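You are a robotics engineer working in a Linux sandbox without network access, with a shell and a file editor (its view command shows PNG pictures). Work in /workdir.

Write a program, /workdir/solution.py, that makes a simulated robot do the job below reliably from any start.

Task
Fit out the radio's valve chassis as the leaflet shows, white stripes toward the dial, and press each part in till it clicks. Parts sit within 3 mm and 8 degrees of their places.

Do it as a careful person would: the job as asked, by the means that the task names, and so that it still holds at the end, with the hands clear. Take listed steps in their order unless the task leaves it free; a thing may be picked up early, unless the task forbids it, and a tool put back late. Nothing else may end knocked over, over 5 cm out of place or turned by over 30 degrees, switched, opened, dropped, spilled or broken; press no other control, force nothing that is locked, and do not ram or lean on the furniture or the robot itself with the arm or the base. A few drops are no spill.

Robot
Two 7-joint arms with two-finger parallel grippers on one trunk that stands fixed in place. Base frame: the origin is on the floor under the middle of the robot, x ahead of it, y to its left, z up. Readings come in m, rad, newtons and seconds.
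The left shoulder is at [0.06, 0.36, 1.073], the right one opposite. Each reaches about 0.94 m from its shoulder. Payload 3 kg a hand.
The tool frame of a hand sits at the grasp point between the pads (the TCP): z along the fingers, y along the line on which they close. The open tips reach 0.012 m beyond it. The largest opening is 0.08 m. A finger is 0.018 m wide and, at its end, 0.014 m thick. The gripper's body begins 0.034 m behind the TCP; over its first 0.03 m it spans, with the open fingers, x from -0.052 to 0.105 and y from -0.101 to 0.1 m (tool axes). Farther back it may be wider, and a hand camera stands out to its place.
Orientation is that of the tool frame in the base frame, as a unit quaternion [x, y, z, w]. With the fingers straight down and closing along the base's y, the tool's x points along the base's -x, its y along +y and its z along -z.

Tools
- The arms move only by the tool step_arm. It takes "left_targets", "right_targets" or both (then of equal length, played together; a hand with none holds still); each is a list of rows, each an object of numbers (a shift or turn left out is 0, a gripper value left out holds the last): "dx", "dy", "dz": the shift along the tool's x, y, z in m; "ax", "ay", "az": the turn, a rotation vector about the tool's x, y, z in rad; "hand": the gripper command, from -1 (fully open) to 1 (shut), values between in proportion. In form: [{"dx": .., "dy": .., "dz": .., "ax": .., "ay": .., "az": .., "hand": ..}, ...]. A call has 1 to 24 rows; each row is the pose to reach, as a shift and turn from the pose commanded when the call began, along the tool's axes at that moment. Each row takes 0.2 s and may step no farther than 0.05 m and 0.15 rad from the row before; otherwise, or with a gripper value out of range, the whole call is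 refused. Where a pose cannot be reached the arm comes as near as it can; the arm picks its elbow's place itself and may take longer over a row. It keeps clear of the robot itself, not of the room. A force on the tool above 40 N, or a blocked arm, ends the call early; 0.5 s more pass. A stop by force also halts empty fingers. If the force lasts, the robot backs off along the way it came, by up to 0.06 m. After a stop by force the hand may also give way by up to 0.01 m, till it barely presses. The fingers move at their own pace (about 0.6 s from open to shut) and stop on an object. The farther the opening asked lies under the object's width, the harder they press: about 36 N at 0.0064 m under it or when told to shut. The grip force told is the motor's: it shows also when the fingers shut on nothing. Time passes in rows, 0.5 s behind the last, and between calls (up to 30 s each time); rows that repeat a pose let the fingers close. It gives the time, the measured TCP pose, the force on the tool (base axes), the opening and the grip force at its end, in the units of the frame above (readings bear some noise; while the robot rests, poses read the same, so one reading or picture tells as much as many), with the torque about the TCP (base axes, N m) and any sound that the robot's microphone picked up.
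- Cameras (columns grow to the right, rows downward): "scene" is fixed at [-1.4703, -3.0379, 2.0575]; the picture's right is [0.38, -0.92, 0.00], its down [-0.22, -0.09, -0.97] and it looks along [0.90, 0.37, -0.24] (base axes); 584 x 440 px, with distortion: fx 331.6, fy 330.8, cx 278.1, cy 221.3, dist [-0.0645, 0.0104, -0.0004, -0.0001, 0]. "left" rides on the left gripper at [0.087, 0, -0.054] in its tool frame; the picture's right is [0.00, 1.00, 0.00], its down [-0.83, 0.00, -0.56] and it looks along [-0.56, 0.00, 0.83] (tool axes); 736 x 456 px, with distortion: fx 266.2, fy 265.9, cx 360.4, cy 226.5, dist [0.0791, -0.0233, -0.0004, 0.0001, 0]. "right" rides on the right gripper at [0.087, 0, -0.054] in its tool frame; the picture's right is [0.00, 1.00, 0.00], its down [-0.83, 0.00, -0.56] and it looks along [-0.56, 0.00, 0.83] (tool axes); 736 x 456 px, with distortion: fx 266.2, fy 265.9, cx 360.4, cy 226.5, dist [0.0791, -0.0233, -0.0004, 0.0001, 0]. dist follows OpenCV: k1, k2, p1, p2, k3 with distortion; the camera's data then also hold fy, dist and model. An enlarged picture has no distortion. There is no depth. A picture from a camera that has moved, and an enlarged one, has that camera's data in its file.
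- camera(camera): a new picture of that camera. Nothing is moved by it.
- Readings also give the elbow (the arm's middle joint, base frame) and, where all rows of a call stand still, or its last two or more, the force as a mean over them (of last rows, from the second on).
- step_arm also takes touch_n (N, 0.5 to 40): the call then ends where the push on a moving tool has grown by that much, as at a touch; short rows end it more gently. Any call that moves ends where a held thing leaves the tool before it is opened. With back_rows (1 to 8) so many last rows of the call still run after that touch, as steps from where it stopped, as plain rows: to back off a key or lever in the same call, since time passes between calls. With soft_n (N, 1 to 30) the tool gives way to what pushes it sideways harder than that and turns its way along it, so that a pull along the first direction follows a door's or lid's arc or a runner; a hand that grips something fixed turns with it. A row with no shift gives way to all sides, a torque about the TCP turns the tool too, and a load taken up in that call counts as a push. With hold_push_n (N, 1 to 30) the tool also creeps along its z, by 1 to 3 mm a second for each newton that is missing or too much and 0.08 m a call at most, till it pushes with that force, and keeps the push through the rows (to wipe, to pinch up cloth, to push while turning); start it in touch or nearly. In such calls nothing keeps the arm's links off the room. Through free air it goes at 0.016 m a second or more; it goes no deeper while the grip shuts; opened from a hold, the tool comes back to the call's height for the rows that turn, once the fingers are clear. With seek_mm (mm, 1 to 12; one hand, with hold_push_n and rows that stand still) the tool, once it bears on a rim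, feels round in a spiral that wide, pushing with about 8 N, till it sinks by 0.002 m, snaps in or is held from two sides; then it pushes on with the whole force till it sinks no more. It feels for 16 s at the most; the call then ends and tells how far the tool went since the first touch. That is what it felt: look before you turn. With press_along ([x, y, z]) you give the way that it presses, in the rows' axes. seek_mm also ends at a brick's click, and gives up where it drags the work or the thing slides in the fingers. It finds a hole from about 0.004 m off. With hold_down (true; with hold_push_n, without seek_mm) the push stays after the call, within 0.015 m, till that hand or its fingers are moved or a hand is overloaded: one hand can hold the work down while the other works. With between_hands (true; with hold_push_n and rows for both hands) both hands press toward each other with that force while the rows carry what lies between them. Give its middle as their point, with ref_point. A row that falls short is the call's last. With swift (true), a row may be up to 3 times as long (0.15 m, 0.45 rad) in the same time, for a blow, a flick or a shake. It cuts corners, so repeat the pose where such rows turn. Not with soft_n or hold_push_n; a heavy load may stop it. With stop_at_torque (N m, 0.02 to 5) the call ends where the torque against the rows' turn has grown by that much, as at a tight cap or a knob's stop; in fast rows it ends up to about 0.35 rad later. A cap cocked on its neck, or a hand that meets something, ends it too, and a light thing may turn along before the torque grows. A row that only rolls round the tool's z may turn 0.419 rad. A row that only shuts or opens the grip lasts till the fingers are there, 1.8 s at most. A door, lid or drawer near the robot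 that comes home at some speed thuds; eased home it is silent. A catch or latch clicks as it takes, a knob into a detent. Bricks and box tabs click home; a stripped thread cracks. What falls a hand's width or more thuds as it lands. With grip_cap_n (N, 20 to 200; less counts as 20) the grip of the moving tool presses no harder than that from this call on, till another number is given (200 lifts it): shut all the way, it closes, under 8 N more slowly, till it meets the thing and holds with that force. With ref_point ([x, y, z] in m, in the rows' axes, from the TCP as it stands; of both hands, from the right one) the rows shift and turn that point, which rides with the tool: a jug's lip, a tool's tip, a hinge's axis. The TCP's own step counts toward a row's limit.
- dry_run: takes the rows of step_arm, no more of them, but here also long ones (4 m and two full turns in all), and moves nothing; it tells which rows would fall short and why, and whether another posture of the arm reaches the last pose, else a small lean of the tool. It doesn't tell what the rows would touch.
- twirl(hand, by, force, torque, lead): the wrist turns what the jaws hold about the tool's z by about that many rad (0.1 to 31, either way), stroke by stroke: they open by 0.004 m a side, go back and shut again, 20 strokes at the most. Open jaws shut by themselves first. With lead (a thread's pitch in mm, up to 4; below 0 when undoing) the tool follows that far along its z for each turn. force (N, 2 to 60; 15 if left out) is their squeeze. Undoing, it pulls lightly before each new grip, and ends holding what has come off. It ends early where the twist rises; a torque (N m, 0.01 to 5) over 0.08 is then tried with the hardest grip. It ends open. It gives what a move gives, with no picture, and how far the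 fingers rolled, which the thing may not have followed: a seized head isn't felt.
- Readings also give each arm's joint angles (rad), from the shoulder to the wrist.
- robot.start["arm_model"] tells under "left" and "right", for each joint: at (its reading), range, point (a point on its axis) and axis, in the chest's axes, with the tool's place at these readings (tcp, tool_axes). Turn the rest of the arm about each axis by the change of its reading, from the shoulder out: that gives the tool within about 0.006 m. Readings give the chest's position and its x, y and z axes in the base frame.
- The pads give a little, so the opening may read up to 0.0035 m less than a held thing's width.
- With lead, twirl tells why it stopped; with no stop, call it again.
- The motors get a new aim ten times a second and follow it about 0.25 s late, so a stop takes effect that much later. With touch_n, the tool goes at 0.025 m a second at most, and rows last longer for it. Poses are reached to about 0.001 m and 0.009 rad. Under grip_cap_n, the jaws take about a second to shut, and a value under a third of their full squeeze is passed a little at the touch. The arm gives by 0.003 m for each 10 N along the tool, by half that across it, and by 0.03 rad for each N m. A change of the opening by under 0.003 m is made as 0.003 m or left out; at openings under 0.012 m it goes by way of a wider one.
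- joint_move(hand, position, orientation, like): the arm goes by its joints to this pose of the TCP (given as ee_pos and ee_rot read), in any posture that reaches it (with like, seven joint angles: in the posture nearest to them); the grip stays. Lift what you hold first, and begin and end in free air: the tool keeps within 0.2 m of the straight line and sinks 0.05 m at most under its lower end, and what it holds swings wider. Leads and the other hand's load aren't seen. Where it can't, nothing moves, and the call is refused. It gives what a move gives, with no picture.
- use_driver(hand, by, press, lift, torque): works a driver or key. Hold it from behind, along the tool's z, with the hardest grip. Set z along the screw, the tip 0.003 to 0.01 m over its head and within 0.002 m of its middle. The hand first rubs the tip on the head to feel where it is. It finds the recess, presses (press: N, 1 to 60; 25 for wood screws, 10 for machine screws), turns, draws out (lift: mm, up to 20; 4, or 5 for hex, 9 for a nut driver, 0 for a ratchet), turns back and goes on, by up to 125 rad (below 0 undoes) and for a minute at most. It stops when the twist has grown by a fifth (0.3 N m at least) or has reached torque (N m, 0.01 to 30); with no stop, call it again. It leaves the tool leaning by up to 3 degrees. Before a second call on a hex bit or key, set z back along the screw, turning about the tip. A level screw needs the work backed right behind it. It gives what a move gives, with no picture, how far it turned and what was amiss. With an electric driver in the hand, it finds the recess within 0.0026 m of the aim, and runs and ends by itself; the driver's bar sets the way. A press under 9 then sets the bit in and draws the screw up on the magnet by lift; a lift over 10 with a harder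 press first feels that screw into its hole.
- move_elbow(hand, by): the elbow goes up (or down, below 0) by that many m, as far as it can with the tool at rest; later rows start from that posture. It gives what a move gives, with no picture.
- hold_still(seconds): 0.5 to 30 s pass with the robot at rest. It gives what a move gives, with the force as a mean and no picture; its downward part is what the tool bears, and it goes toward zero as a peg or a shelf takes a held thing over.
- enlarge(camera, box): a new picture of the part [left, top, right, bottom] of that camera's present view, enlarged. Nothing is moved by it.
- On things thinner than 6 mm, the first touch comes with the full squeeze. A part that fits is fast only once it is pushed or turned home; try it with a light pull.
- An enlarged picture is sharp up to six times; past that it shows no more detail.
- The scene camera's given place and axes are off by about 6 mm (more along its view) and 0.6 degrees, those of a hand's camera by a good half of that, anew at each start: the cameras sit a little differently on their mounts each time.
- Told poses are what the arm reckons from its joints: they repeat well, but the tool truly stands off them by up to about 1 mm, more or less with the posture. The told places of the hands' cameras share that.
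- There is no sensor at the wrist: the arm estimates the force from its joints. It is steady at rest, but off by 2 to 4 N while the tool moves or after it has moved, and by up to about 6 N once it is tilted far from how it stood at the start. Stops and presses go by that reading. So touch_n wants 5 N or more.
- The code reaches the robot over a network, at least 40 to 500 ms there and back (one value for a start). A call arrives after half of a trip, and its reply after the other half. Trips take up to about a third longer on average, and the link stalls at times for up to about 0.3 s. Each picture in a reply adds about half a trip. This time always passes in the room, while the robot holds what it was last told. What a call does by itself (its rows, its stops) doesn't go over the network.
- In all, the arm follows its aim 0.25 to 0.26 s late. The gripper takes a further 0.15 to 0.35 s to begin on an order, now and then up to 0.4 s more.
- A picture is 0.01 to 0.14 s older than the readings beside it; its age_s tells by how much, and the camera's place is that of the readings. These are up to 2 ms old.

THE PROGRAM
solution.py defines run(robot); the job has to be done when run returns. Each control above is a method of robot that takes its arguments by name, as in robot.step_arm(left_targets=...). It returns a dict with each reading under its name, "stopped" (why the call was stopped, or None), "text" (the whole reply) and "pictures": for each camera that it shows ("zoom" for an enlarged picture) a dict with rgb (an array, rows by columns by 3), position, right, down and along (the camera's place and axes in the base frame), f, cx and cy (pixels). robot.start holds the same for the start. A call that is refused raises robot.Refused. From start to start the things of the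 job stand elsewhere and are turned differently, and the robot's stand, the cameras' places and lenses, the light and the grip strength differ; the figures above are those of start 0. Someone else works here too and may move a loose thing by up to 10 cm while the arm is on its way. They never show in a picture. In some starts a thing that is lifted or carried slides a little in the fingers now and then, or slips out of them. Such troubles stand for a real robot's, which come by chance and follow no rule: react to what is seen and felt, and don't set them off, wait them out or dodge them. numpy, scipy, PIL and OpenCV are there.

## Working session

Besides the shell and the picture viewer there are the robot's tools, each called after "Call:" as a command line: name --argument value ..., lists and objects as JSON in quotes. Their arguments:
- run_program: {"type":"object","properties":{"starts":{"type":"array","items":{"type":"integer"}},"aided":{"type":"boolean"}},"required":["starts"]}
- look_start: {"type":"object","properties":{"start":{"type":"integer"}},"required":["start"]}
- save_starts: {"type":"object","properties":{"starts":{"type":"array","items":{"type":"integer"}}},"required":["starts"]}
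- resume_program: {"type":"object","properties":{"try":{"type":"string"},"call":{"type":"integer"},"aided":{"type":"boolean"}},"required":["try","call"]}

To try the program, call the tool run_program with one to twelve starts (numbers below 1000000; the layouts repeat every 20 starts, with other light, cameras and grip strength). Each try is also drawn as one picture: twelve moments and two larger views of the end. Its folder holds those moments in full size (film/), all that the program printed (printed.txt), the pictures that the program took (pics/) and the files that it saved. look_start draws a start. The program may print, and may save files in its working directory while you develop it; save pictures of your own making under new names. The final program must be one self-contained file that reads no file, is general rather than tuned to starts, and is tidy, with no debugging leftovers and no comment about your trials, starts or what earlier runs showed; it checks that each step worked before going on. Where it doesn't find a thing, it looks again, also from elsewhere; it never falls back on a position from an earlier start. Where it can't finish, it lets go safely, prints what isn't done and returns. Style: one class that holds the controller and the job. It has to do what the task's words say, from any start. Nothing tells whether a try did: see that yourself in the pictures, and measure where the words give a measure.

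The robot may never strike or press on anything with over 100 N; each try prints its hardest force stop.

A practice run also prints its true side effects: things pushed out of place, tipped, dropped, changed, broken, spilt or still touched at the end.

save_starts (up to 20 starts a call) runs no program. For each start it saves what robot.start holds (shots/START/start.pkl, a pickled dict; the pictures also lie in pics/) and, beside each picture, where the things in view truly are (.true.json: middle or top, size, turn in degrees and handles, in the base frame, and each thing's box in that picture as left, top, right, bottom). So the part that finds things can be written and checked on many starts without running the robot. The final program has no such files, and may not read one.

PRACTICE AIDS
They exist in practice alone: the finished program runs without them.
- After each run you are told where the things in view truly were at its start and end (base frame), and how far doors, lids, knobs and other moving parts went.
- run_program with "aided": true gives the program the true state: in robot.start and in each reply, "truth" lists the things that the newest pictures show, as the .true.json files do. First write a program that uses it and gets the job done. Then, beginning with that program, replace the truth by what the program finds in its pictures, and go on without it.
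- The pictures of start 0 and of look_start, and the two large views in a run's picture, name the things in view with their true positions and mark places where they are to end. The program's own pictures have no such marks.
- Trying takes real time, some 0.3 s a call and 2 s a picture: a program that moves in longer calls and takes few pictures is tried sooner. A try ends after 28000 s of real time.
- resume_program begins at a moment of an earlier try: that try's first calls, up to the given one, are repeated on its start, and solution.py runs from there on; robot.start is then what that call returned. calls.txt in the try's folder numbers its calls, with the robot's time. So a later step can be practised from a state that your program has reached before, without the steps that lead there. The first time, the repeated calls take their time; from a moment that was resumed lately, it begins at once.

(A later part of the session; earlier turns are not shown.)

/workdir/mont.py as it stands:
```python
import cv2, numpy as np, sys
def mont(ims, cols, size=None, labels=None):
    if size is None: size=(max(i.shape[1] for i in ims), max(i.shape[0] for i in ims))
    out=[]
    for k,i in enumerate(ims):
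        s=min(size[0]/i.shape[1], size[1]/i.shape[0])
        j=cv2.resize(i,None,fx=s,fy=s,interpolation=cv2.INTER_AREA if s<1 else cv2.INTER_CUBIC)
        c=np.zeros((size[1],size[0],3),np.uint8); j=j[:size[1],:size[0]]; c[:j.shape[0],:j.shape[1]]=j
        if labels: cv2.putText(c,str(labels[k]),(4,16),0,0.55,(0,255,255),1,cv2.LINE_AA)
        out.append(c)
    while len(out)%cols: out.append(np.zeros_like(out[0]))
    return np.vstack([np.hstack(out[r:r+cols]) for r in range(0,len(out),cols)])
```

View /workdir/v/all_scene.png

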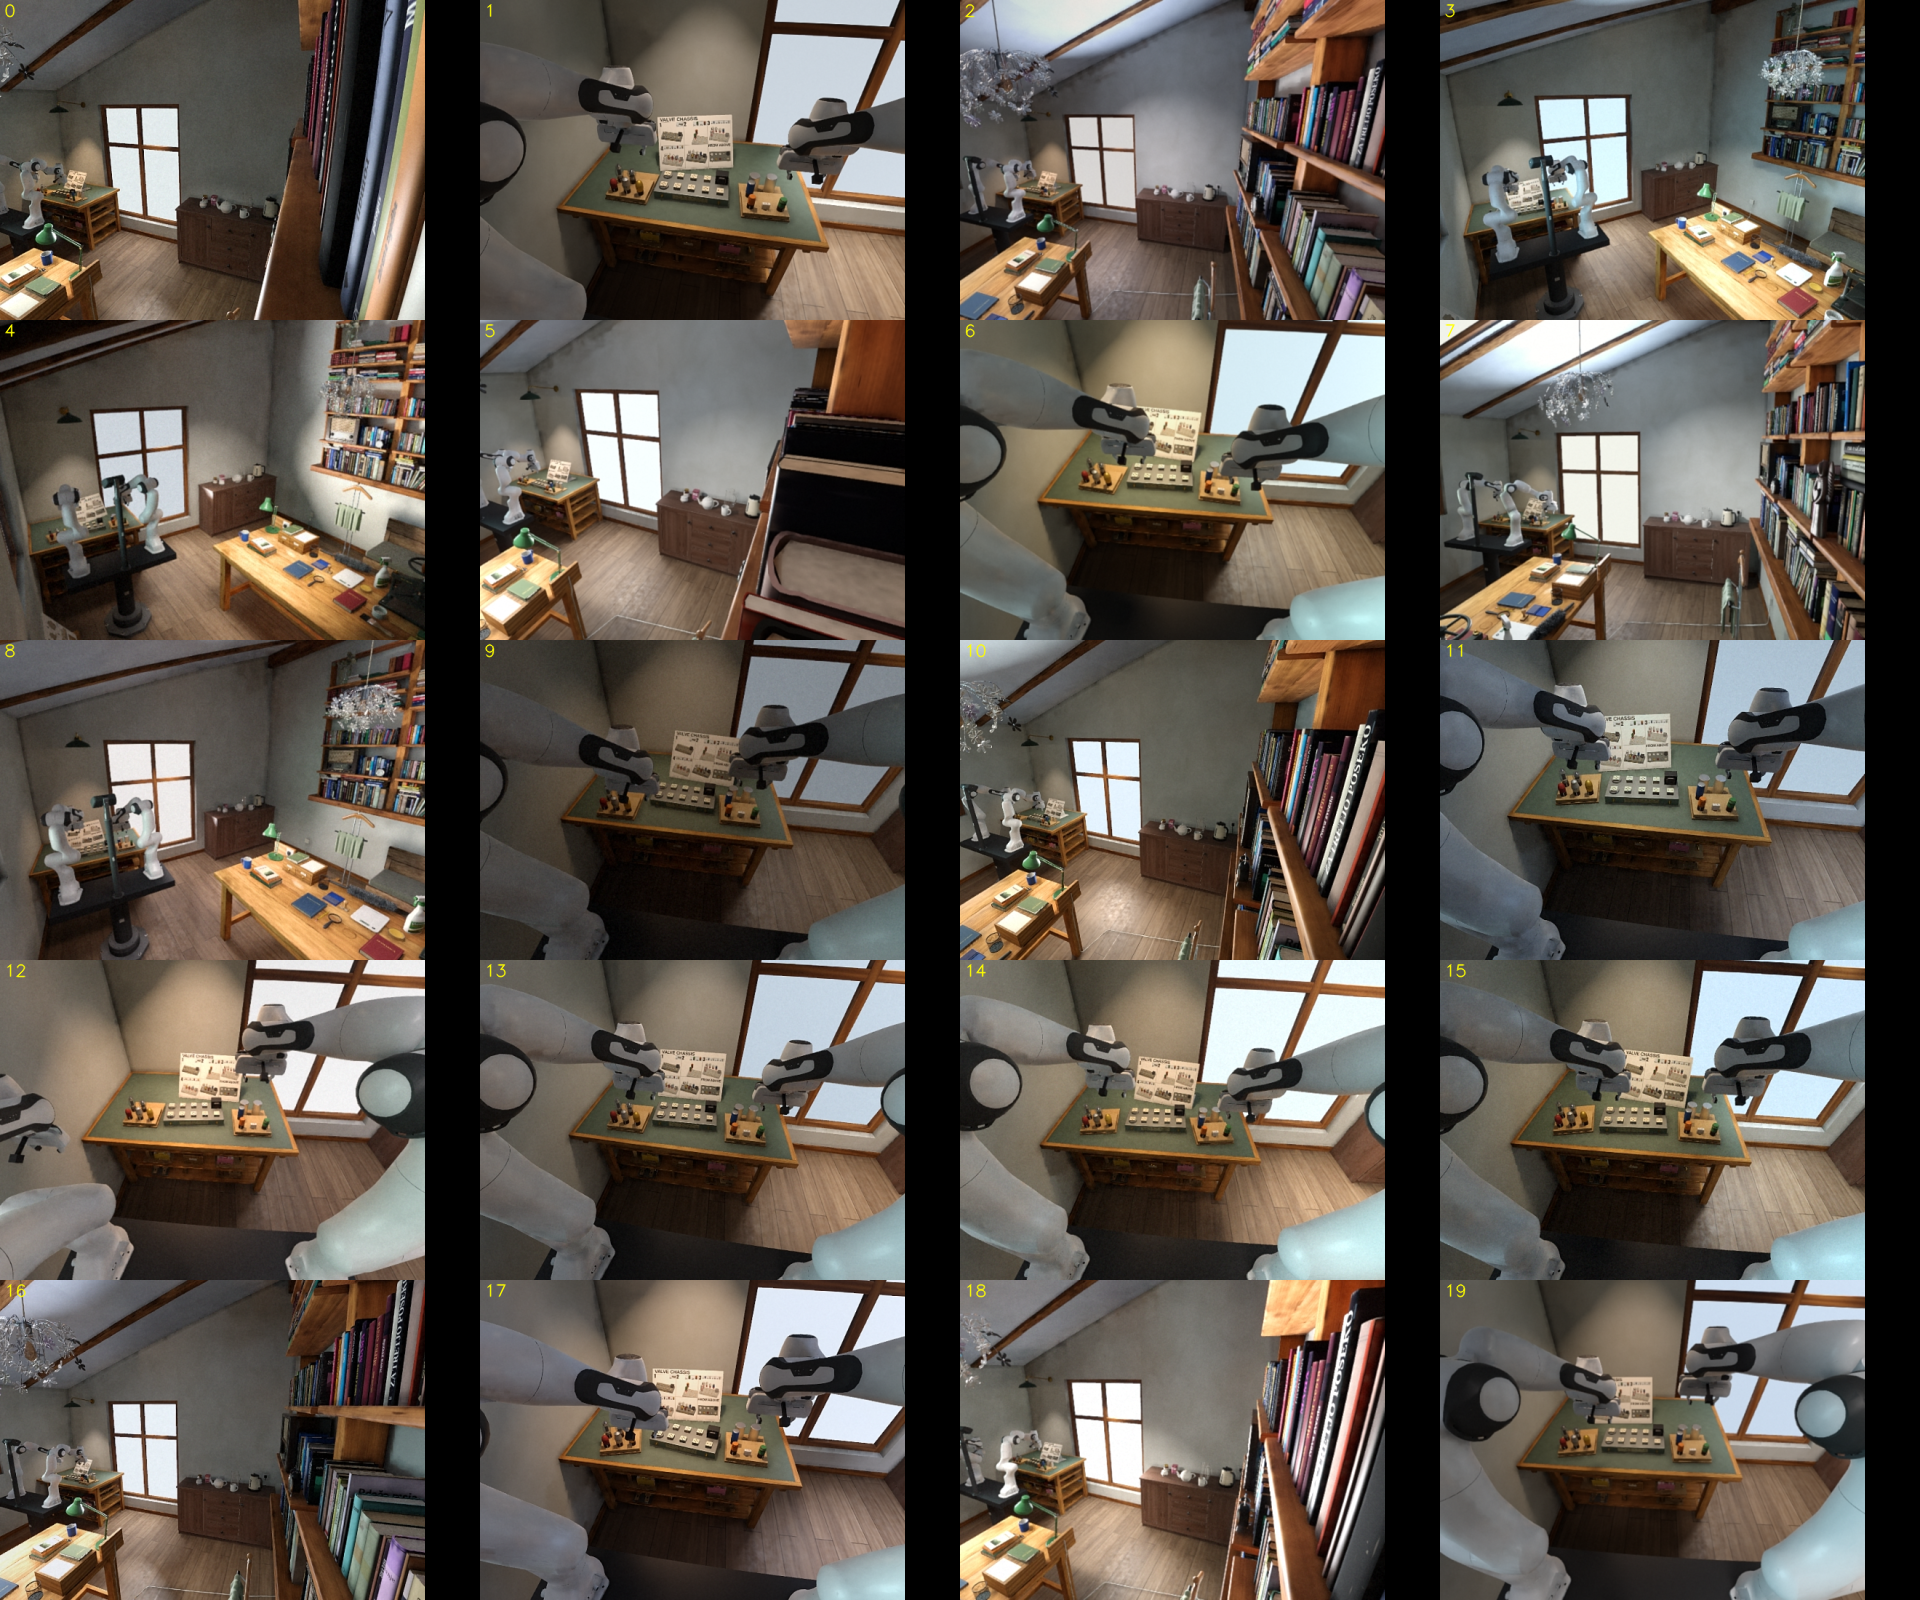

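View /workdir/v/all_left.png

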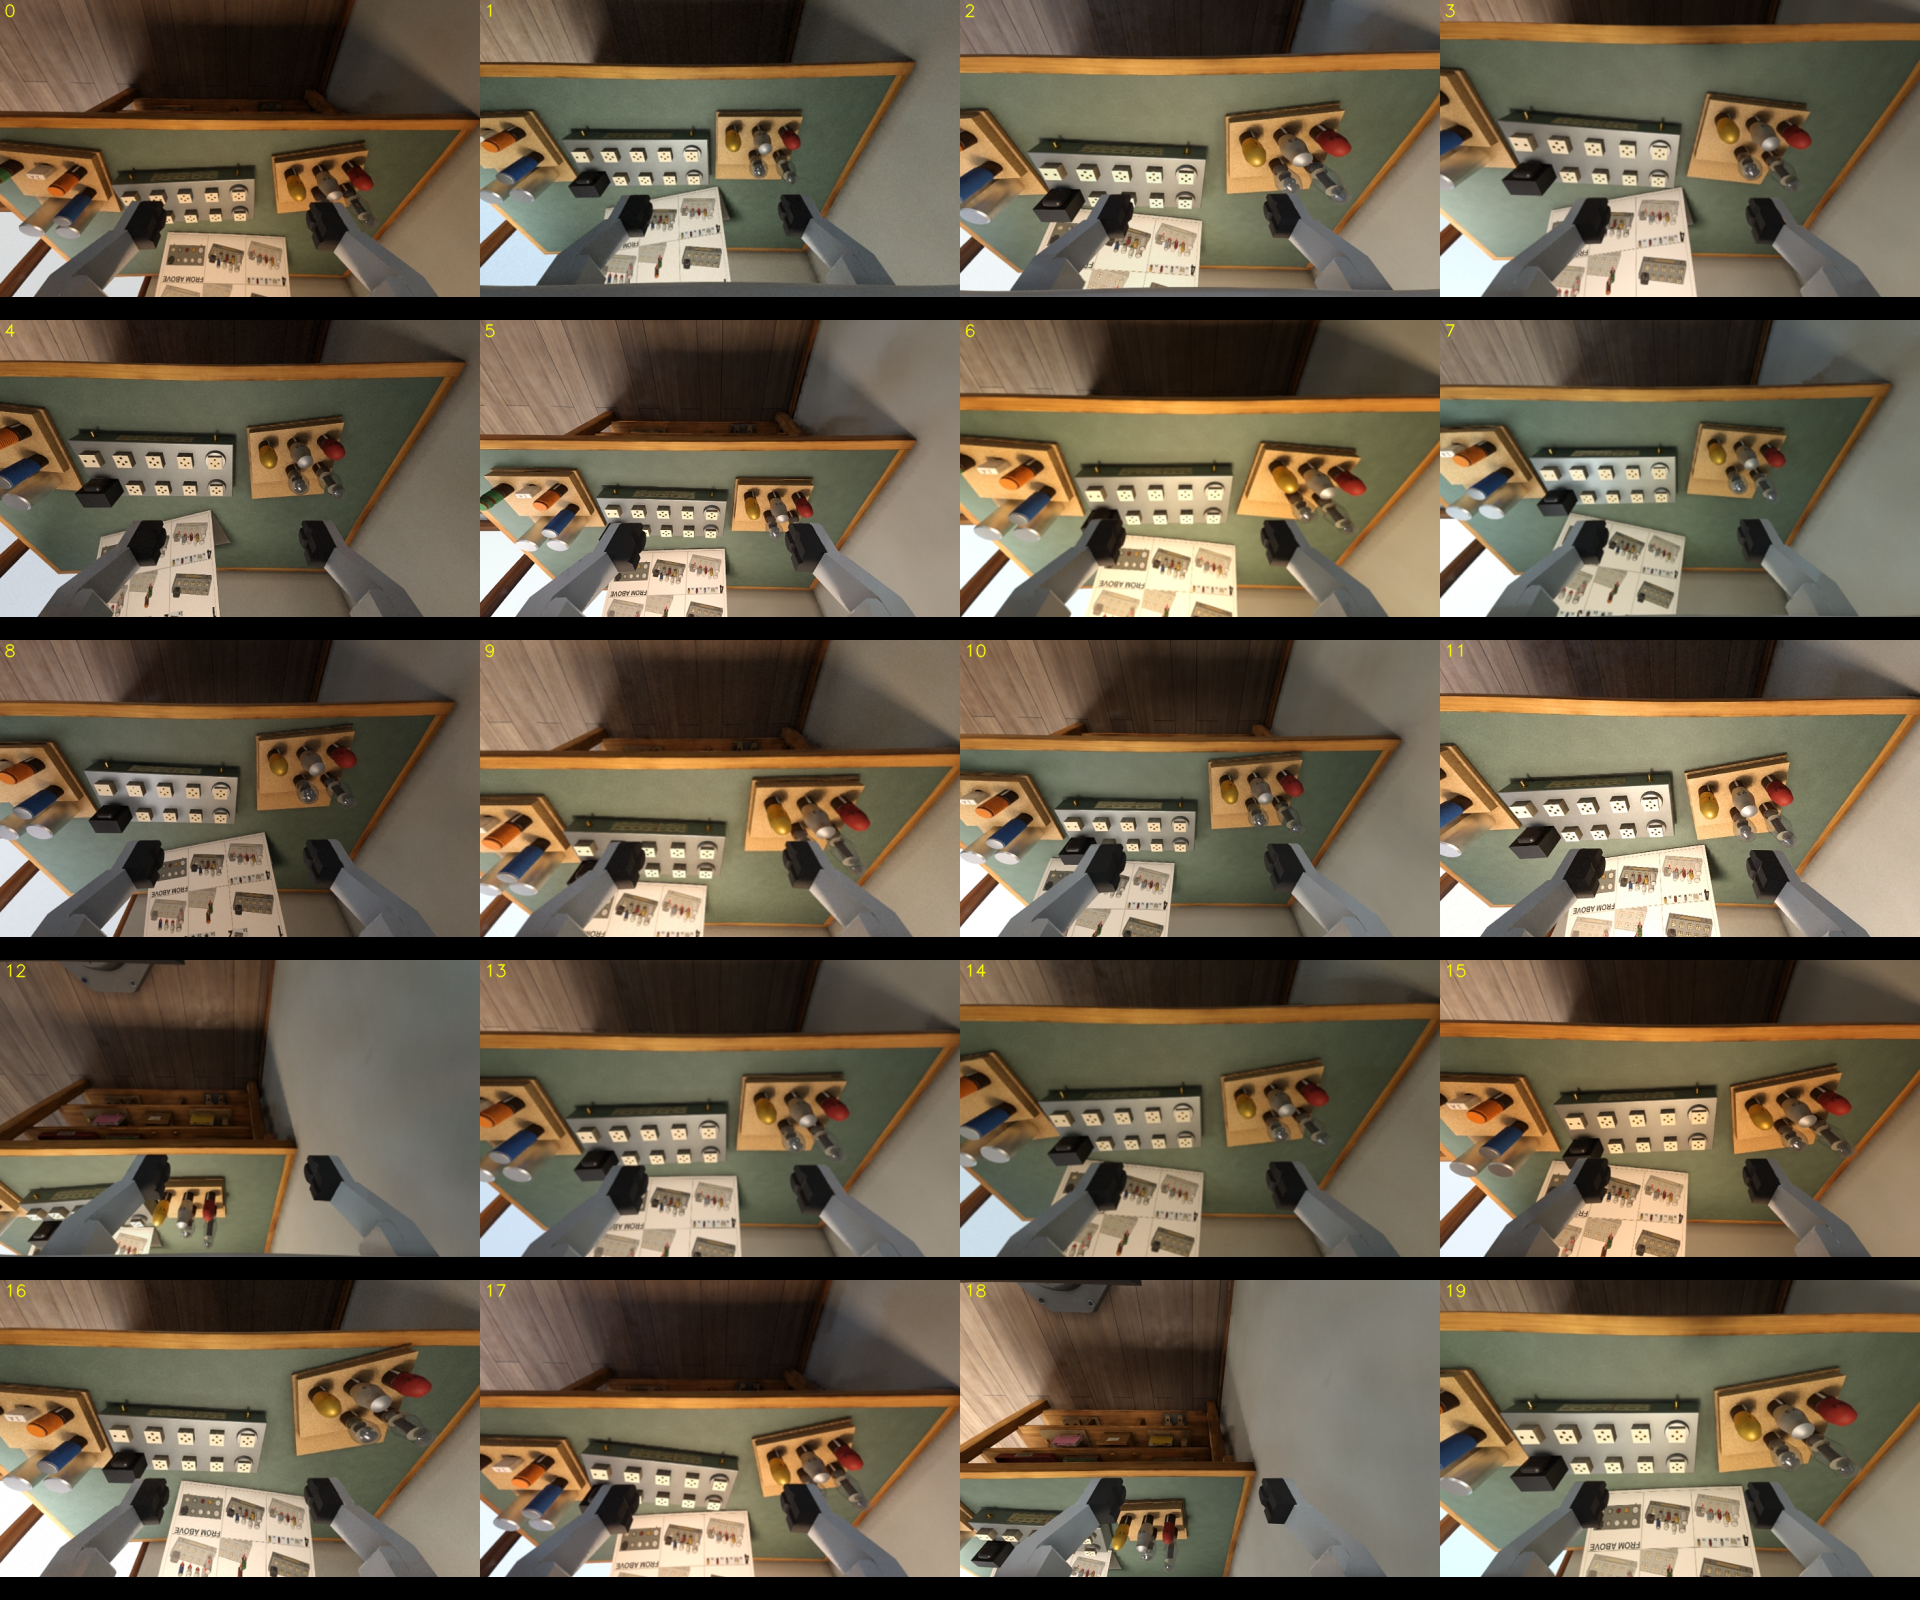

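```bash
cd /workdir; cat > tr.py <<'E'
import json,numpy as np
def truth(s):
    T={}
    for c in ['scene','left','right']:
        ts=json.load(open(f'/workdir/shots/{s}/pics/000_{c}.true.json'))['things']
        n=0
        for t in ts:
            k=t['name']
            if k=='screening can': k+=str(n); n+=1
            T.setdefault(k,t)
    return T
if __name__=='__main__':
    for s in range(20):
        T=truth(s)
        o=f'{s:2d} '
        for k in ['valve chassis','valve board','coil board']:
            t=T[k]; o+=f"{t['centre']} {t['yaw']} {t['foot_top_z'][0]} | "
        print(o, len(T))
    for b,names in [('valve board',['gold radio valve','grey radio valve','red radio valve','round clear radio valve','tall clear radio valve']),('coil board',['green coil','white fuse plug','orange coil','blue capacitor','screening can0','screening can1'])]:
        print(b,names)
        for s in range(20):
            T=truth(s); B=T[b]; a=np.radians(B['yaw']); R=np.array([[np.cos(a),np.sin(a)],[-np.sin(a),np.cos(a)]])
            o=f'{s:2d} '
            for n in names:
                d=R@(np.array(T[n]['centre'][:2])-B['centre'][:2])*1000
                o+=f"({d[0]:4.0f},{d[1]:4.0f},{T[n]['yaw']-B['yaw']:4.0f}) "
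            print(o)
E
python3 tr.py
```

```text
 0 [0.77, 0.109, 0.79] -87.0 0.74 | [0.733, 0.448, 0.756] -79.0 0.74 | [0.731, -0.208, 0.756] -97.0 0.74 |  14
 1 [0.781, 0.133, 0.79] -90.0 0.74 | [0.761, 0.435, 0.756] -91.0 0.74 | [0.766, -0.206, 0.756] -88.0 0.74 |  14
 2 [0.795, 0.121, 0.79] -94.0 0.74 | [0.751, 0.456, 0.756] -84.0 0.74 | [0.757, -0.216, 0.756] -88.0 0.74 |  14
 3 [0.792, 0.111, 0.79] -95.0 0.74 | [0.783, 0.434, 0.756] -98.0 0.74 | [0.73, -0.216, 0.756] -93.0 0.74 |  14
 4 [0.766, 0.131, 0.79] -91.0 0.74 | [0.77, 0.458, 0.756] -84.0 0.74 | [0.736, -0.206, 0.756] -96.0 0.74 |  14Traceback (most recent call last):
  File "/workdir/tr.py", line 17, in <module>
    t=T[k]; o+=f"{t['centre']} {t['yaw']} {t['foot_top_z'][0]} | "
      ~^^^
KeyError: 'valve board'
```

```bash
cd /workdir; cat > solution.py <<'E'
import numpy as np, cv2, pickle
from scipy.spatial.transform import Rotation as Rot
def run(robot):
    print(robot.start.keys())
    import inspect
    print([m for m in dir(robot) if not m.startswith('_')])
    r=robot.enlarge(camera='scene',box=[210,130,330,220])
    print(r['text']); print({k:(v if k!='rgb' else v.shape) for k,v in r['pictures']['zoom'].items()})
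    r=robot.enlarge(camera='scene',box=[235,135,305,205])
    print(r['text'])
    print(r.get('truth'))
E
```

```text
(no output)
```

Call:
run_program --starts '[12]' --aided true

```text
start 12: the program ran to its end; ended at 1 s after 2 calls; force stops 0; side effects: none; picture: runs/003_start12/film.png
truly, at the start (base frame, m): valve chassis middle [0.788, 0.129, 0.79], turned -84.0 degrees; gold radio valve middle [0.714, 0.374, 0.805], turned -115.0 degrees; red radio valve middle [0.714, 0.506, 0.8], turned -70.0 degrees; grey radio valve middle [0.714, 0.44, 0.808], turned -80.0 degrees; tall clear radio valve middle [0.787, 0.506, 0.818], turned -60.0 degrees; round clear radio valve middle [0.787, 0.44, 0.806], turned -105.0 degrees; green coil middle [0.689, -0.283, 0.797], turned -64.0 degrees; orange coil middle [0.686, -0.151, 0.797], turned -109.0 degrees; blue capacitor middle [0.759, -0.15, 0.806], turned -74.0 degrees; white fuse plug middle [0.688, -0.217, 0.78], turned -89.0 degrees; screening can middle [0.834, -0.174, 0.798], turned -89.0 degrees; screening can middle [0.835, -0.254, 0.798], turned -89.0 degrees; coil board middle [0.761, -0.216, 0.756], turned -89.0 degrees
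truly, at the end (base frame, m): valve chassis middle [0.788, 0.129, 0.79], turned -84.0 degrees; gold radio valve middle [0.714, 0.374, 0.805], turned -115.0 degrees; red radio valve middle [0.714, 0.506, 0.8], turned -70.0 degrees; grey radio valve middle [0.714, 0.44, 0.808], turned -80.0 degrees; tall clear radio valve middle [0.787, 0.506, 0.818], turned -60.0 degrees; round clear radio valve middle [0.787, 0.44, 0.806], turned -105.0 degrees; green coil middle [0.689, -0.283, 0.797], turned -64.0 degrees; orange coil middle [0.686, -0.151, 0.797], turned -109.0 degrees; blue capacitor middle [0.759, -0.15, 0.806], turned -74.0 degrees; white fuse plug middle [0.688, -0.217, 0.78], turned -89.0 degrees; screening can middle [0.834, -0.174, 0.798], turned -89.0 degrees; screening can middle [0.835, -0.254, 0.798], turned -89.0 degrees; coil board middle [0.761, -0.216, 0.756], turned -89.0 degrees
s', 'right_ee_rot', 'right_ft_force', 'right_moment', 'right_width', 'right_finger_force', 'right_joint angles', 'right_elbow', 'chest position', 'chest axes', 'head pan, tilt', 'truth', 'pictures', 'arm_model'])
['Refused', 'start']
4.81 times; it has an f, cx and cy of its own
{'position': array([-0.0763,  0.0075,  1.5175]), 'right': array([ 0.0852, -0.9964,  0.    ]), 'down': array([-0.6663, -0.057 , -0.7435]), 'along': array([ 0.7408,  0.0634, -0.6688]), 'f': 1232.3, 'cx': 331.5, 'cy': 447.1, 'age_s': 0.028, 'rgb': (443, 584, 3)}
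6.24 times; it has an f, cx and cy of its own
[{'name': 'valve chassis', 'centre': [0.788, 0.129, 0.79], 'size': [0.356, 0.176, 0.101], 'yaw': -84.0, 'tilt': 0, 'foot_top_z': [0.74, 0.841]}, {'name': 'gold radio valve', 'centre': [0.714, 0.374, 0.805], 'size': [0.036, 0.036, 0.098], 'yaw': -115.0, 'tilt': 0, 'foot_top_z': [0.756, 0.854]}, {'name': 'red radio valve', 'centre': [0.714, 0.506, 0.8], 'size': [0.034, 0.034, 0.088], 'yaw': -70.0, 'tilt': 0, 'foot_top_z': [0.756, 0.844]}, {'name': 'grey radio valve', 'centre': [0.714, 0.44, 0.808], 'size': [0.039, 0.039, 0.104], 'yaw': -80.0, 'tilt': 0, 'foot_top_z': [0.756, 0.86]}, {'name': 'tall clear radio valve', 'centre': [0.787, 0.506, 0.818], 'size': [0.044, 0.044, 0.124], 'yaw': -60.0, 'tilt': 0, 'foot_top_z': [0.756, 0.88]}, {'name': 'round clear radio valve', 'centre': [0.787, 0.44, 0.806], 'size': [0.046, 0.046, 0.1], 'yaw': -105.0, 'tilt': 0, 'foot_top_z': [0.756, 0.856]}, {'name': 'green coil', 'centre': [0.689, -0.283, 0.797], 'size': [0.032, 0.032, 0.082], 'yaw': -64.0, 'tilt': 0, 'foot_top_z': [0.756, 0.838]}, {'name': 'orange coil', 'centre': [0.686, -0.151, 0.797], 'size': [0.032, 0.032, 0.082], 'yaw': -109.0, 'tilt': 0, 'foot_top_z': [0.756, 0.838]}, {'name': 'blue capacitor', 'centre': [0.759, -0.15, 0.806], 'size': [0.035, 0.035, 0.1], 'yaw': -74.0, 'tilt': 0, 'foot_top_z': [0.756, 0.856]}, {'name': 'white fuse plug', 'centre': [0.688, -0.217, 0.78], 'size': [0.034, 0.016, 0.048], 'yaw': -89.0, 'tilt': 0, 'foot_top_z': [0.756, 0.804]}, {'name': 'screening can', 'centre': [0.834, -0.174, 0.798], 'size': [0.054, 0.054, 0.092], 'yaw': -89.0, 'tilt': 0, 'foot_top_z': [0.752, 0.844]}, {'name': 'screening can', 'centre': [0.835, -0.254, 0.798], 'size': [0.054, 0.054, 0.092], 'yaw': -89.0, 'tilt': 0, 'foot_top_z':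 [0.752, 0.844]}, {'name': 'coil board', 'centre': [0.761, -0.216, 0.756], 'size': [0.21, 0.23, 0.032], 'yaw': -89.0, 'tilt': 0, 'foot_top_z': [0.74, 0.772]}]
```

```bash
cd /workdir; ls -R runs/003_start12; cat > tr.py <<'E'
import json,numpy as np
def truth(s):
    T={}
    for c in ['scene','left','right']:
        ts=json.load(open(f'/workdir/shots/{s}/pics/000_{c}.true.json'))['things']
        n=0
        for t in ts:
            k=t['name']
            if k=='screening can': k+=str(n); n+=1
            T.setdefault(k,t)
    return T
if __name__=='__main__':
    for s in range(20):
        T=truth(s)
        o=f'{s:2d} '
        for k in ['valve chassis','valve board','coil board']:
            if k in T: t=T[k]; o+=f"{t['centre']} {t['yaw']} | "
            else: o+=' - |'
        print(o, len(T))
    for b,names in [('grey radio valve',['gold radio valve','grey radio valve','red radio valve','round clear radio valve','tall clear radio valve']),('white fuse plug',['green coil','white fuse plug','orange coil','blue capacitor','screening can0','screening can1'])]:
        print(b,names)
        for s in range(20):
            T=truth(s); 
            if b not in T: continue
            B=T[b]; y=B['yaw']-(10 if 'grey' in b else 0); a=np.radians(y); R=np.array([[np.cos(a),np.sin(a)],[-np.sin(a),np.cos(a)]])
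            o=f'{s:2d} '
            for n in names:
                if n not in T: o+=' - ';continue
                d=R@(np.array(T[n]['centre'][:2])-B['centre'][:2])*1000
                o+=f"({d[0]:4.0f},{d[1]:4.0f},{T[n]['yaw']-y:4.0f}) "
            print(o)
E
python3 tr.py
```

```text
runs/003_start12:
calls.txt
film
film.png
pics
printed.txt
solution.py

runs/003_start12/film:
00_0s.png
01_0s.png
02_0s.png
03_0s.png
04_0s.png
05_0s.png
06_1s.png
07_1s.png
08_1s.png
09_1s.png
10_1s.png
11_1s.png

runs/003_start12/pics:
000_left.json
000_left.png
000_right.json
000_right.png
000_scene.json
000_scene.png
001_zoom.json
001_zoom.png
002_zoom.json
002_zoom.png
 0 [0.77, 0.109, 0.79] -87.0 | [0.733, 0.448, 0.756] -79.0 | [0.731, -0.208, 0.756] -97.0 |  14
 1 [0.781, 0.133, 0.79] -90.0 | [0.761, 0.435, 0.756] -91.0 | [0.766, -0.206, 0.756] -88.0 |  14
 2 [0.795, 0.121, 0.79] -94.0 | [0.751, 0.456, 0.756] -84.0 | [0.757, -0.216, 0.756] -88.0 |  14
 3 [0.792, 0.111, 0.79] -95.0 | [0.783, 0.434, 0.756] -98.0 | [0.73, -0.216, 0.756] -93.0 |  14
 4 [0.766, 0.131, 0.79] -91.0 | [0.77, 0.458, 0.756] -84.0 | [0.736, -0.206, 0.756] -96.0 |  14
 5 [0.778, 0.126, 0.79] -93.0 |  - |[0.741, -0.197, 0.756] -91.0 |  13
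 6 [0.776, 0.115, 0.79] -89.0 | [0.758, 0.441, 0.756] -96.0 | [0.745, -0.21, 0.756] -95.0 |  14
 7 [0.77, 0.11, 0.79] -90.0 | [0.746, 0.438, 0.756] -96.0 |  - | 13
 8 [0.763, 0.122, 0.79] -93.0 | [0.712, 0.457, 0.756] -85.0 | [0.743, -0.217, 0.756] -89.0 |  14
 9 [0.79, 0.11, 0.79] -94.0 | [0.707, 0.451, 0.756] -89.0 | [0.748, -0.2, 0.756] -90.0 |  14
10 [0.791, 0.121, 0.79] -92.0 | [0.698, 0.444, 0.756] -85.0 | [0.743, -0.21, 0.756] -92.0 |  14
11 [0.782, 0.129, 0.79] -86.0 | [0.778, 0.459, 0.756] -78.0 | [0.755, -0.214, 0.756] -86.0 |  14
12 [0.788, 0.129, 0.79] -84.0 |  - |[0.761, -0.216, 0.756] -89.0 |  13
13 [0.78, 0.132, 0.79] -88.0 | [0.738, 0.446, 0.756] -90.0 | [0.748, -0.2, 0.756] -90.0 |  14
14 [0.793, 0.116, 0.79] -88.0 | [0.775, 0.46, 0.756] -80.0 | [0.758, -0.21, 0.756] -81.0 |  14
15 [0.761, 0.132, 0.79] -87.0 | [0.757, 0.466, 0.756] -77.0 | [0.762, -0.218, 0.756] -91.0 |  14
16 [0.778, 0.104, 0.79] -93.0 | [0.706, 0.46, 0.756] -76.0 | [0.764, -0.211, 0.756] -95.0 |  14
17 [0.765, 0.115, 0.79] -100.0 | [0.733, 0.463, 0.756] -75.0 | [0.759, -0.207, 0.756] -92.0 |  14
18 [0.8, 0.112, 0.79] -97.0 |  - |[0.736, -0.201, 0.756] -92.0 |  13
19 [0.769, 0.121, 0.79] -89.0 | [0.756, 0.451, 0.756] -80.0 | [0.75, -0.201, 0.756] -87.0 |  14
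grey radio valve ['gold radio valve', 'grey radio valve', 'red radio valve', 'round clear radio valve', 'tall clear radio valve']
 0 (  66,   0, -25) (   0,   0,  10) ( -65,  -1,  20) (  -0,  72, -15) ( -66,  72,  30) 
 1 (  66,   1, -25) (   0,   0,  10) ( -66,  -0,  20) (  -0,  73, -15) ( -66,  73,  30) 
 2 (  66,   0, -25) (   0,   0,  10) ( -65,  -0,  20) (   1,  72, -15) ( -66,  73,  30) 
 3 (  66,   0, -25) (   0,   0,  10) ( -67,  -0,  20) (  -0,  73, -15) ( -67,  72,  30) 
 4 (  66,   0, -25) (   0,   0,  10) ( -65,  -1,  20) (  -0,  72, -15) ( -66,  72,  30) 
 5 (  66,  -1, -25) (   0,   0,  10) ( -66,   0,  20) (   1,  73, -15) ( -65,  73,  30) 
 6 (  65,  -0, -25) (   0,   0,  10) ( -66,  -1,  20) (  -1,  72, -15) ( -67,  72,  30) 
 7 (  65,  -0, -25) (   0,   0,  10) ( -66,   0,  20) (   0,  72, -15) ( -66,  73,  30) 
 8 (  66,   0, -25) (   0,   0,  10) ( -66,   1,  20) (   0,  73, -15) ( -66,  73,  30) 
 9 (  66,  -0, -25) (   0,   0,  10) ( -66,   0,  20) (   0,  73, -15) ( -66,  73,  30) 
10 (  65,   0, -25) (   0,   0,  10) ( -66,  -0,  20) (  -1,  73, -15) ( -67,  73,  30) 
11 (  66,   0, -25) (   0,   0,  10) ( -66,   1,  20) (   0,  74, -15) ( -66,  74,  30) 
12 (  66,  -0, -25) (   0,   0,  10) ( -66,   0,  20) (   0,  73, -15) ( -66,  73,  30) 
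13 (  66,   1, -25) (   0,   0,  10) ( -66,   0,  20) (   0,  73, -15) ( -66,  73,  30) 
14 (  66,  -0, -25) (   0,   0,  10) ( -66,   0,  20) (   1,  73, -15) ( -65,  73,  30) 
15 (  66,   0, -25) (   0,   0,  10) ( -66,   1,  20) (   1,  74, -15) ( -66,  74,  30) 
16 (  66,   0, -25) (   0,   0,  10) ( -67,   0,  20) (  -0,  73, -15) ( -66,  73,  30) 
17 (  66,  -0, -25) (   0,   0,  10) ( -66,  -1,  20) (  -0,  73, -15) ( -67,  72,  30) 
18 (  66,   1, -25) (   0,   0,  10) ( -66,  -1,  20) (  -0,  73, -15) ( -67,  72,  30) 
19 (  66,   1, -25) (   0,   0,  10) ( -66,  -1,  20) (  -0,  72, -15) ( -66,  73,  30) 
white fuse plug ['green coil', 'white fuse plug', 'orange coil', 'blue capacitor', 'screening can0', 'screening can1']
 0 (  66,   0,  25) (   0,   0,   0) ( -66,   1, -20) ( -65,  74,  15) ( -38, 147,   0) (  41, 147,   0) 
 1 (  66,   1,  25) (   0,   0,   0) ( -66,   0, -20) ( -65,  73,  15) ( -40, 147,   0) (  40, 148,   0) 
 2 (  66,   1,  25) (   0,   0,   0) ( -66,  -1, -20) ( -67,  72,  15) ( -41, 147,   0) (  39, 147,   0) 
 3 (  66,   0,  25) (   0,   0,   0) ( -66,   1, -20) ( -66,  74,  15) ( -40, 147,   0) (  40, 147,   0) 
 4 (  66,  -0,  25) (   0,   0,   0) ( -66,   0, -20) ( -66,  73,  15) ( -40, 147,   0) (  41, 147,   0) 
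 5 (  66,   0,  25) (   0,   0,   0) ( -66,  -0, -20) ( -66,  73,  15) ( -41, 146,   0) (  39, 147,   0) 
 6 (  66,  -0,  25) (   0,   0,   0) ( -66,  -1, -20) ( -67,  72,  15) ( -40, 146,   0) (  39, 147,   0) 
 7 (  66,   1,  25) (   0,   0,   0) ( -66,   0, -20) ( -66,  73,  15) ( -40, 147,   0) (  40, 148,   0) 
 8 (  66,  -0,  25) (   0,   0,   0) ( -66,  -1, -20) ( -66,  72,  15) ( -40, 147,   0) (  40, 146,   0) 
 9 (  66,  -0,  25) (   0,   0,   0) ( -66,   0, -20) ( -66,  73,  15) ( -40, 147,   0) (  40, 147,   0) 
10 (  66,  -1,  25) (   0,   0,   0) ( -66,   1, -20) ( -66,  74,  15) ( -39, 148,   0) (  41, 147,   0) 
11 (  66,  -1,  25) (   0,   0,   0) ( -66,  -0, -20) ( -66,  73,  15) ( -41, 146,   0) (  39, 147,   0) 
12 (  66,  -0,  25) (   0,   0,   0) ( -66,  -1, -20) ( -66,  72,  15) ( -40, 147,   0) (  40, 146,   0) 
13 (  66,  -0,  25) (   0,   0,   0) ( -66,   0, -20) ( -66,  73,  15) ( -40, 147,   0) (  40, 147,   0) 
14 (  67,  -0,  25) (   0,   0,   0) ( -66,   0, -20) ( -65,  73,  15) ( -39, 147,   0) (  40, 146,   0) 
15 (  66,  -1,  25) (   0,   0,   0) ( -66,  -0, -20) ( -65,  73,  15) ( -39, 147,   0) (  41, 147,   0) 
16 (  66,  -0,  25) (   0,   0,   0) ( -66,  -1, -20) ( -66,  73,  15) ( -40, 147,   0) (  39, 147,   0) 
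17 (  66,  -1,  25) (   0,   0,   0) ( -66,   1, -20) ( -66,  74,  15) ( -39, 147,   0) (  41, 147,   0) 
18 (  66,  -1,  25) (   0,   0,   0) ( -66,   1, -20) ( -66,  74,  15) ( -39, 148,   0) (  41, 147,   0) 
19 (  66,  -0,  25) (   0,   0,   0) ( -66,   0, -20) ( -65,  74,  15) ( -38, 147,   0) (  42, 147,   0) 
```

```bash
cd /workdir; cat > lib0.py <<'E'
import numpy as np, cv2, pickle
from scipy.spatial.transform import Rotation as Rot
DOWN=Rot.from_quat([0,1,0,0])
def ori(yaw=0,pitch=0):
    return Rot.from_euler('z',yaw,degrees=True)*Rot.from_euler('y',-pitch,degrees=True)*DOWN
class B:
    def __init__(s,robot):
        s.r=robot; s.last=robot.start
        s.cmd={h:(np.array(robot.start[h+'_ee_pos']),Rot.from_quat(robot.start[h+'_ee_rot'])) for h in ('left','right')}
    def move(s,h,p,R,hand=None,step=0.04,hold=0,**kw):
        p=np.array(p,float)
        while True:
            p0,R0=s.cmd[h]
            d=R0.inv().apply(p-p0); w=(R0.inv()*R).as_rotvec()
            n=max(1,int(np.ceil(max(np.linalg.norm(d)/step,np.linalg.norm(w)/0.13))))
            m=min(n,24-hold)
            rows=[]
            for i in list(range(1,m+1))+[m]*hold:
                f=i/n; row=dict(zip(['dx','dy','dz','ax','ay','az'],map(float,np.r_[d*f,w*f])))
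                if hand is not None: row['hand']=hand
                rows.append(row)
            r=s.r.step_arm(**{h+'_targets':rows},**kw); s.last=r
            f=m/n
            s.cmd[h]=(p0+R0.apply(d*f),R0*Rot.from_rotvec(w*f))
            if r['stopped']:
                s.cmd[h]=(np.array(r[h+'_ee_pos']),Rot.from_quat(r[h+'_ee_rot'])); return r
            if m==n: return r
    def zoom(s,h,P,half):
        c=s.r.camera(camera=h)['pictures'][h] if False else s.campic(h)
        d=np.array(P)-c['position']; u=c['cx']+c['f']*d@c['right']/(d@c['along']); v=c['cy']+c['f']*d@c['down']/(d@c['along'])
        b=[int(u-half),int(v-half*456/736),int(u+half),int(v+half*456/736)]
        return s.r.enlarge(camera=h,box=b)
    def campic(s,h):
        p=np.array(s.last[h+'_ee_pos']);R=Rot.from_quat(s.last[h+'_ee_rot'])
        return dict(position=p+R.apply([0.087,0,-0.054]),right=R.apply([0,1,0]),down=R.apply([-0.8266,0,-0.5627]),along=R.apply([-0.5627,0,0.8266]),f=266.2,cx=360.4,cy=226.5)
E
cat lib0.py > solution.py; cat >> solution.py <<'E'
def run(robot):
    b=B(robot)
    r=b.move('right',[0.5,-0.35,1.1],ori())
    r=b.move('left',[0.66,0.10,1.12],ori(0,30))
    print(r['text']); print(r['pictures'].keys())
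    robot.camera(camera='left')
    robot.enlarge(camera='left',box=[200,80,520,280])
    for x in (250,330,410):
        for y in (100,180):
            robot.enlarge(camera='left',box=[x-10,y-10,x+110,y+80])
    r=b.move('left',[0.68,0.12,0.95],ori(0,0))
    print(r['text'])
    robot.camera(camera='left')
    b.zoom('left',[0.78,0.13,0.79],260)
    b.zoom('left',[0.78,0.24,0.79],90)
    b.zoom('left',[0.78,0.02,0.79],90)
    r=b.move('left',[0.55,0.44,1.0],ori(0,0))
    r=b.move('left',[0.58,0.44,0.88],ori(0,15))
    robot.camera(camera='left')
    b.zoom('left',[0.72,0.44,0.8],160)
    r=b.move('right',[0.58,-0.21,0.88],ori(0,15))
    robot.camera(camera='right')
    b.zoom('right',[0.72,-0.21,0.8],160)
E
```

```text
(no output)
```

Call:
run_program --starts '[1]'

```text
start 1: the program ran to its end; ended at 15 s after 22 calls; force stops 0; side effects: none; picture: runs/004_start1/film.png
truly, at the start (base frame, m): valve chassis middle [0.781, 0.133, 0.79], turned -90.0 degrees; gold radio valve middle [0.688, 0.37, 0.805], turned -116.0 degrees; red radio valve middle [0.689, 0.502, 0.8], turned -71.0 degrees; grey radio valve middle [0.688, 0.436, 0.808], turned -81.0 degrees; tall clear radio valve middle [0.762, 0.501, 0.818], turned -61.0 degrees; round clear radio valve middle [0.761, 0.435, 0.806], turned -106.0 degrees; green coil middle [0.696, -0.274, 0.797], turned -63.0 degrees; orange coil middle [0.691, -0.142, 0.797], turned -108.0 degrees; blue capacitor middle [0.764, -0.14, 0.806], turned -73.0 degrees; white fuse plug middle [0.693, -0.208, 0.78], turned -88.0 degrees; screening can middle [0.839, -0.163, 0.798], turned -88.0 degrees; screening can middle [0.842, -0.243, 0.798], turned -88.0 degrees; coil board middle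 [0.766, -0.206, 0.756], turned -88.0 degrees; valve board middle [0.761, 0.435, 0.756], turned -91.0 degrees
truly, at the end (base frame, m): valve chassis middle [0.781, 0.133, 0.79], turned -90.0 degrees; gold radio valve middle [0.688, 0.37, 0.805], turned -116.0 degrees; red radio valve middle [0.689, 0.502, 0.8], turned -71.0 degrees; grey radio valve middle [0.688, 0.436, 0.808], turned -81.0 degrees; tall clear radio valve middle [0.762, 0.501, 0.818], turned -61.0 degrees; round clear radio valve middle [0.761, 0.435, 0.806], turned -106.0 degrees; green coil middle [0.696, -0.274, 0.797], turned -63.0 degrees; orange coil middle [0.691, -0.142, 0.797], turned -108.0 degrees; blue capacitor middle [0.764, -0.14, 0.806], turned -73.0 degrees; white fuse plug middle [0.693, -0.208, 0.78], turned -88.0 degrees; screening can middle [0.839, -0.163, 0.798], turned -88.0 degrees; screening can middle [0.842, -0.243, 0.798], turned -88.0 degrees; valve board middle [0.761, 0.435, 0.756], turned -91.0 degrees; coil board middle [0.766, -0.206, 0.756], turned -88.0 degrees
time: 4.1
left_ee_pos: [0.6607, 0.1012, 1.1202]
left_ee_rot: [-0.001, 0.966, 0.0, 0.259]
left_ft_force: [-0.1, -1.2, 0.8]
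left_moment: [0.2, 0.35, 0.15]
left_width: 0.08
left_finger_force: 0.0
left_joint angles: [0.164, 0.084, 0.276, 1.998, -0.412, 0.618, 0.719]
left_elbow: [0.1609, 0.3209, 1.3812]
right_ee_pos: [0.5004, -0.3495, 1.0998]
right_ee_rot: [0.001, 1.0, 0.0, 0.0]
right_ft_force: [2.2, 0.2, 1.5]
right_moment: [0.03, 0.17, -0.01]
right_width: 0.08
right_finger_force: 0.1
right_joint angles: [0.031, -0.346, -0.007, 2.363, -0.002, 1.124, 0.026]
right_elbow: [0.0298, -0.361, 1.3979]
left joints allow a turn about the tool's z of: [4.363, -1.222]
chest position: [-0.0002, 0.0001, 1.0732]
chest axes: [[1.0, 0.0, -0.0001], [0.0, 1.0, 0.0], [0.0001, 0.0, 1.0]]
head pan, tilt: [0.187, 0.606]
dict_keys([])
time: 7.0
left_ee_pos: [0.6802, 0.1206, 0.9504]
left_ee_rot: [0.0, 1.0, 0.001, 0.001]
left_ft_force: [-1.6, -0.4, -0.6]
left_moment: [0.19, 0.06, 0.13]
left_width: 0.08
left_finger_force: 0.1
left_joint angles: [0.119, 0.49, 0.288, 1.723, -0.168, 0.951, 0.471]
left_elbow: [0.275, 0.311, 1.314]
right_ee_pos: [0.5003, -0.3495, 1.0997]
right_ee_rot: [0.001, 1.0, 0.0, 0.0]
right_ft_force: [1.1, 0.5, 1.2]
right_moment: [0.0, 0.07, -0.13]
right_width: 0.08
right_finger_force: 0.0
right_joint angles: [0.031, -0.346, -0.007, 2.363, -0.002, 1.124, 0.026]
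right_elbow: [0.0308, -0.361, 1.398]
left joints allow a turn about the tool's z of: [4.538, -1.745]
chest position: [-0.0002, 0.0001, 1.0732]
chest axes: [[1.0, 0.0, 0.0], [0.0, 1.0, 0.0], [0.0, 0.0, 1.0]]
head pan, tilt: [0.187, 0.606]
```

```bash
cd /workdir; ls runs/004_start1/pics/*.png; cat runs/004_start1/calls.txt | cut -c1-150; python3 -c "
import cv2,glob
from mont import mont
f=sorted(glob.glob('runs/004_start1/pics/*.png'))[3:]
ims=[cv2.imread(x)[::-1,::-1].copy() for x in f]
cv2.imwrite('v/a.png',mont(ims[:8],2,(736,520),[x[-12:] for x in f[:8]]))
cv2.imwrite('v/b.png',mont(ims[8:],2,(736,460),[x[-12:] for x in f[8:]]))
"
```

```text
runs/004_start1/pics/000_left.png
runs/004_start1/pics/000_right.png
runs/004_start1/pics/000_scene.png
runs/004_start1/pics/003_left.png
runs/004_start1/pics/004_zoom.png
runs/004_start1/pics/005_zoom.png
runs/004_start1/pics/006_zoom.png
runs/004_start1/pics/007_zoom.png
runs/004_start1/pics/008_zoom.png
runs/004_start1/pics/009_zoom.png
runs/004_start1/pics/010_zoom.png
runs/004_start1/pics/013_left.png
runs/004_start1/pics/014_zoom.png
runs/004_start1/pics/015_zoom.png
runs/004_start1/pics/016_zoom.png
runs/004_start1/pics/020_left.png
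runs/004_start1/pics/021_zoom.png
runs/004_start1/pics/023_right.png
runs/004_start1/pics/024_zoom.png
1 1.4 s step_arm
2 4.1 s step_arm
3 4.1 s camera
4 4.2 s enlarge
5 4.3 s enlarge
6 4.4 s enlarge
7 4.5 s enlarge
8 4.5 s enlarge
9 4.6 s enlarge
10 4.7 s enlarge
11 7.0 s step_arm
12 7.1 s camera
13 7.2 s enlarge
14 7.3 s enlarge
15 7.3 s enlarge
16 10.5 s step_arm
17 12.6 s step_arm
18 12.6 s camera
19 12.7 s enlarge
20 14.7 s step_arm
21 14.7 s camera
22 14.8 s enlarge
```

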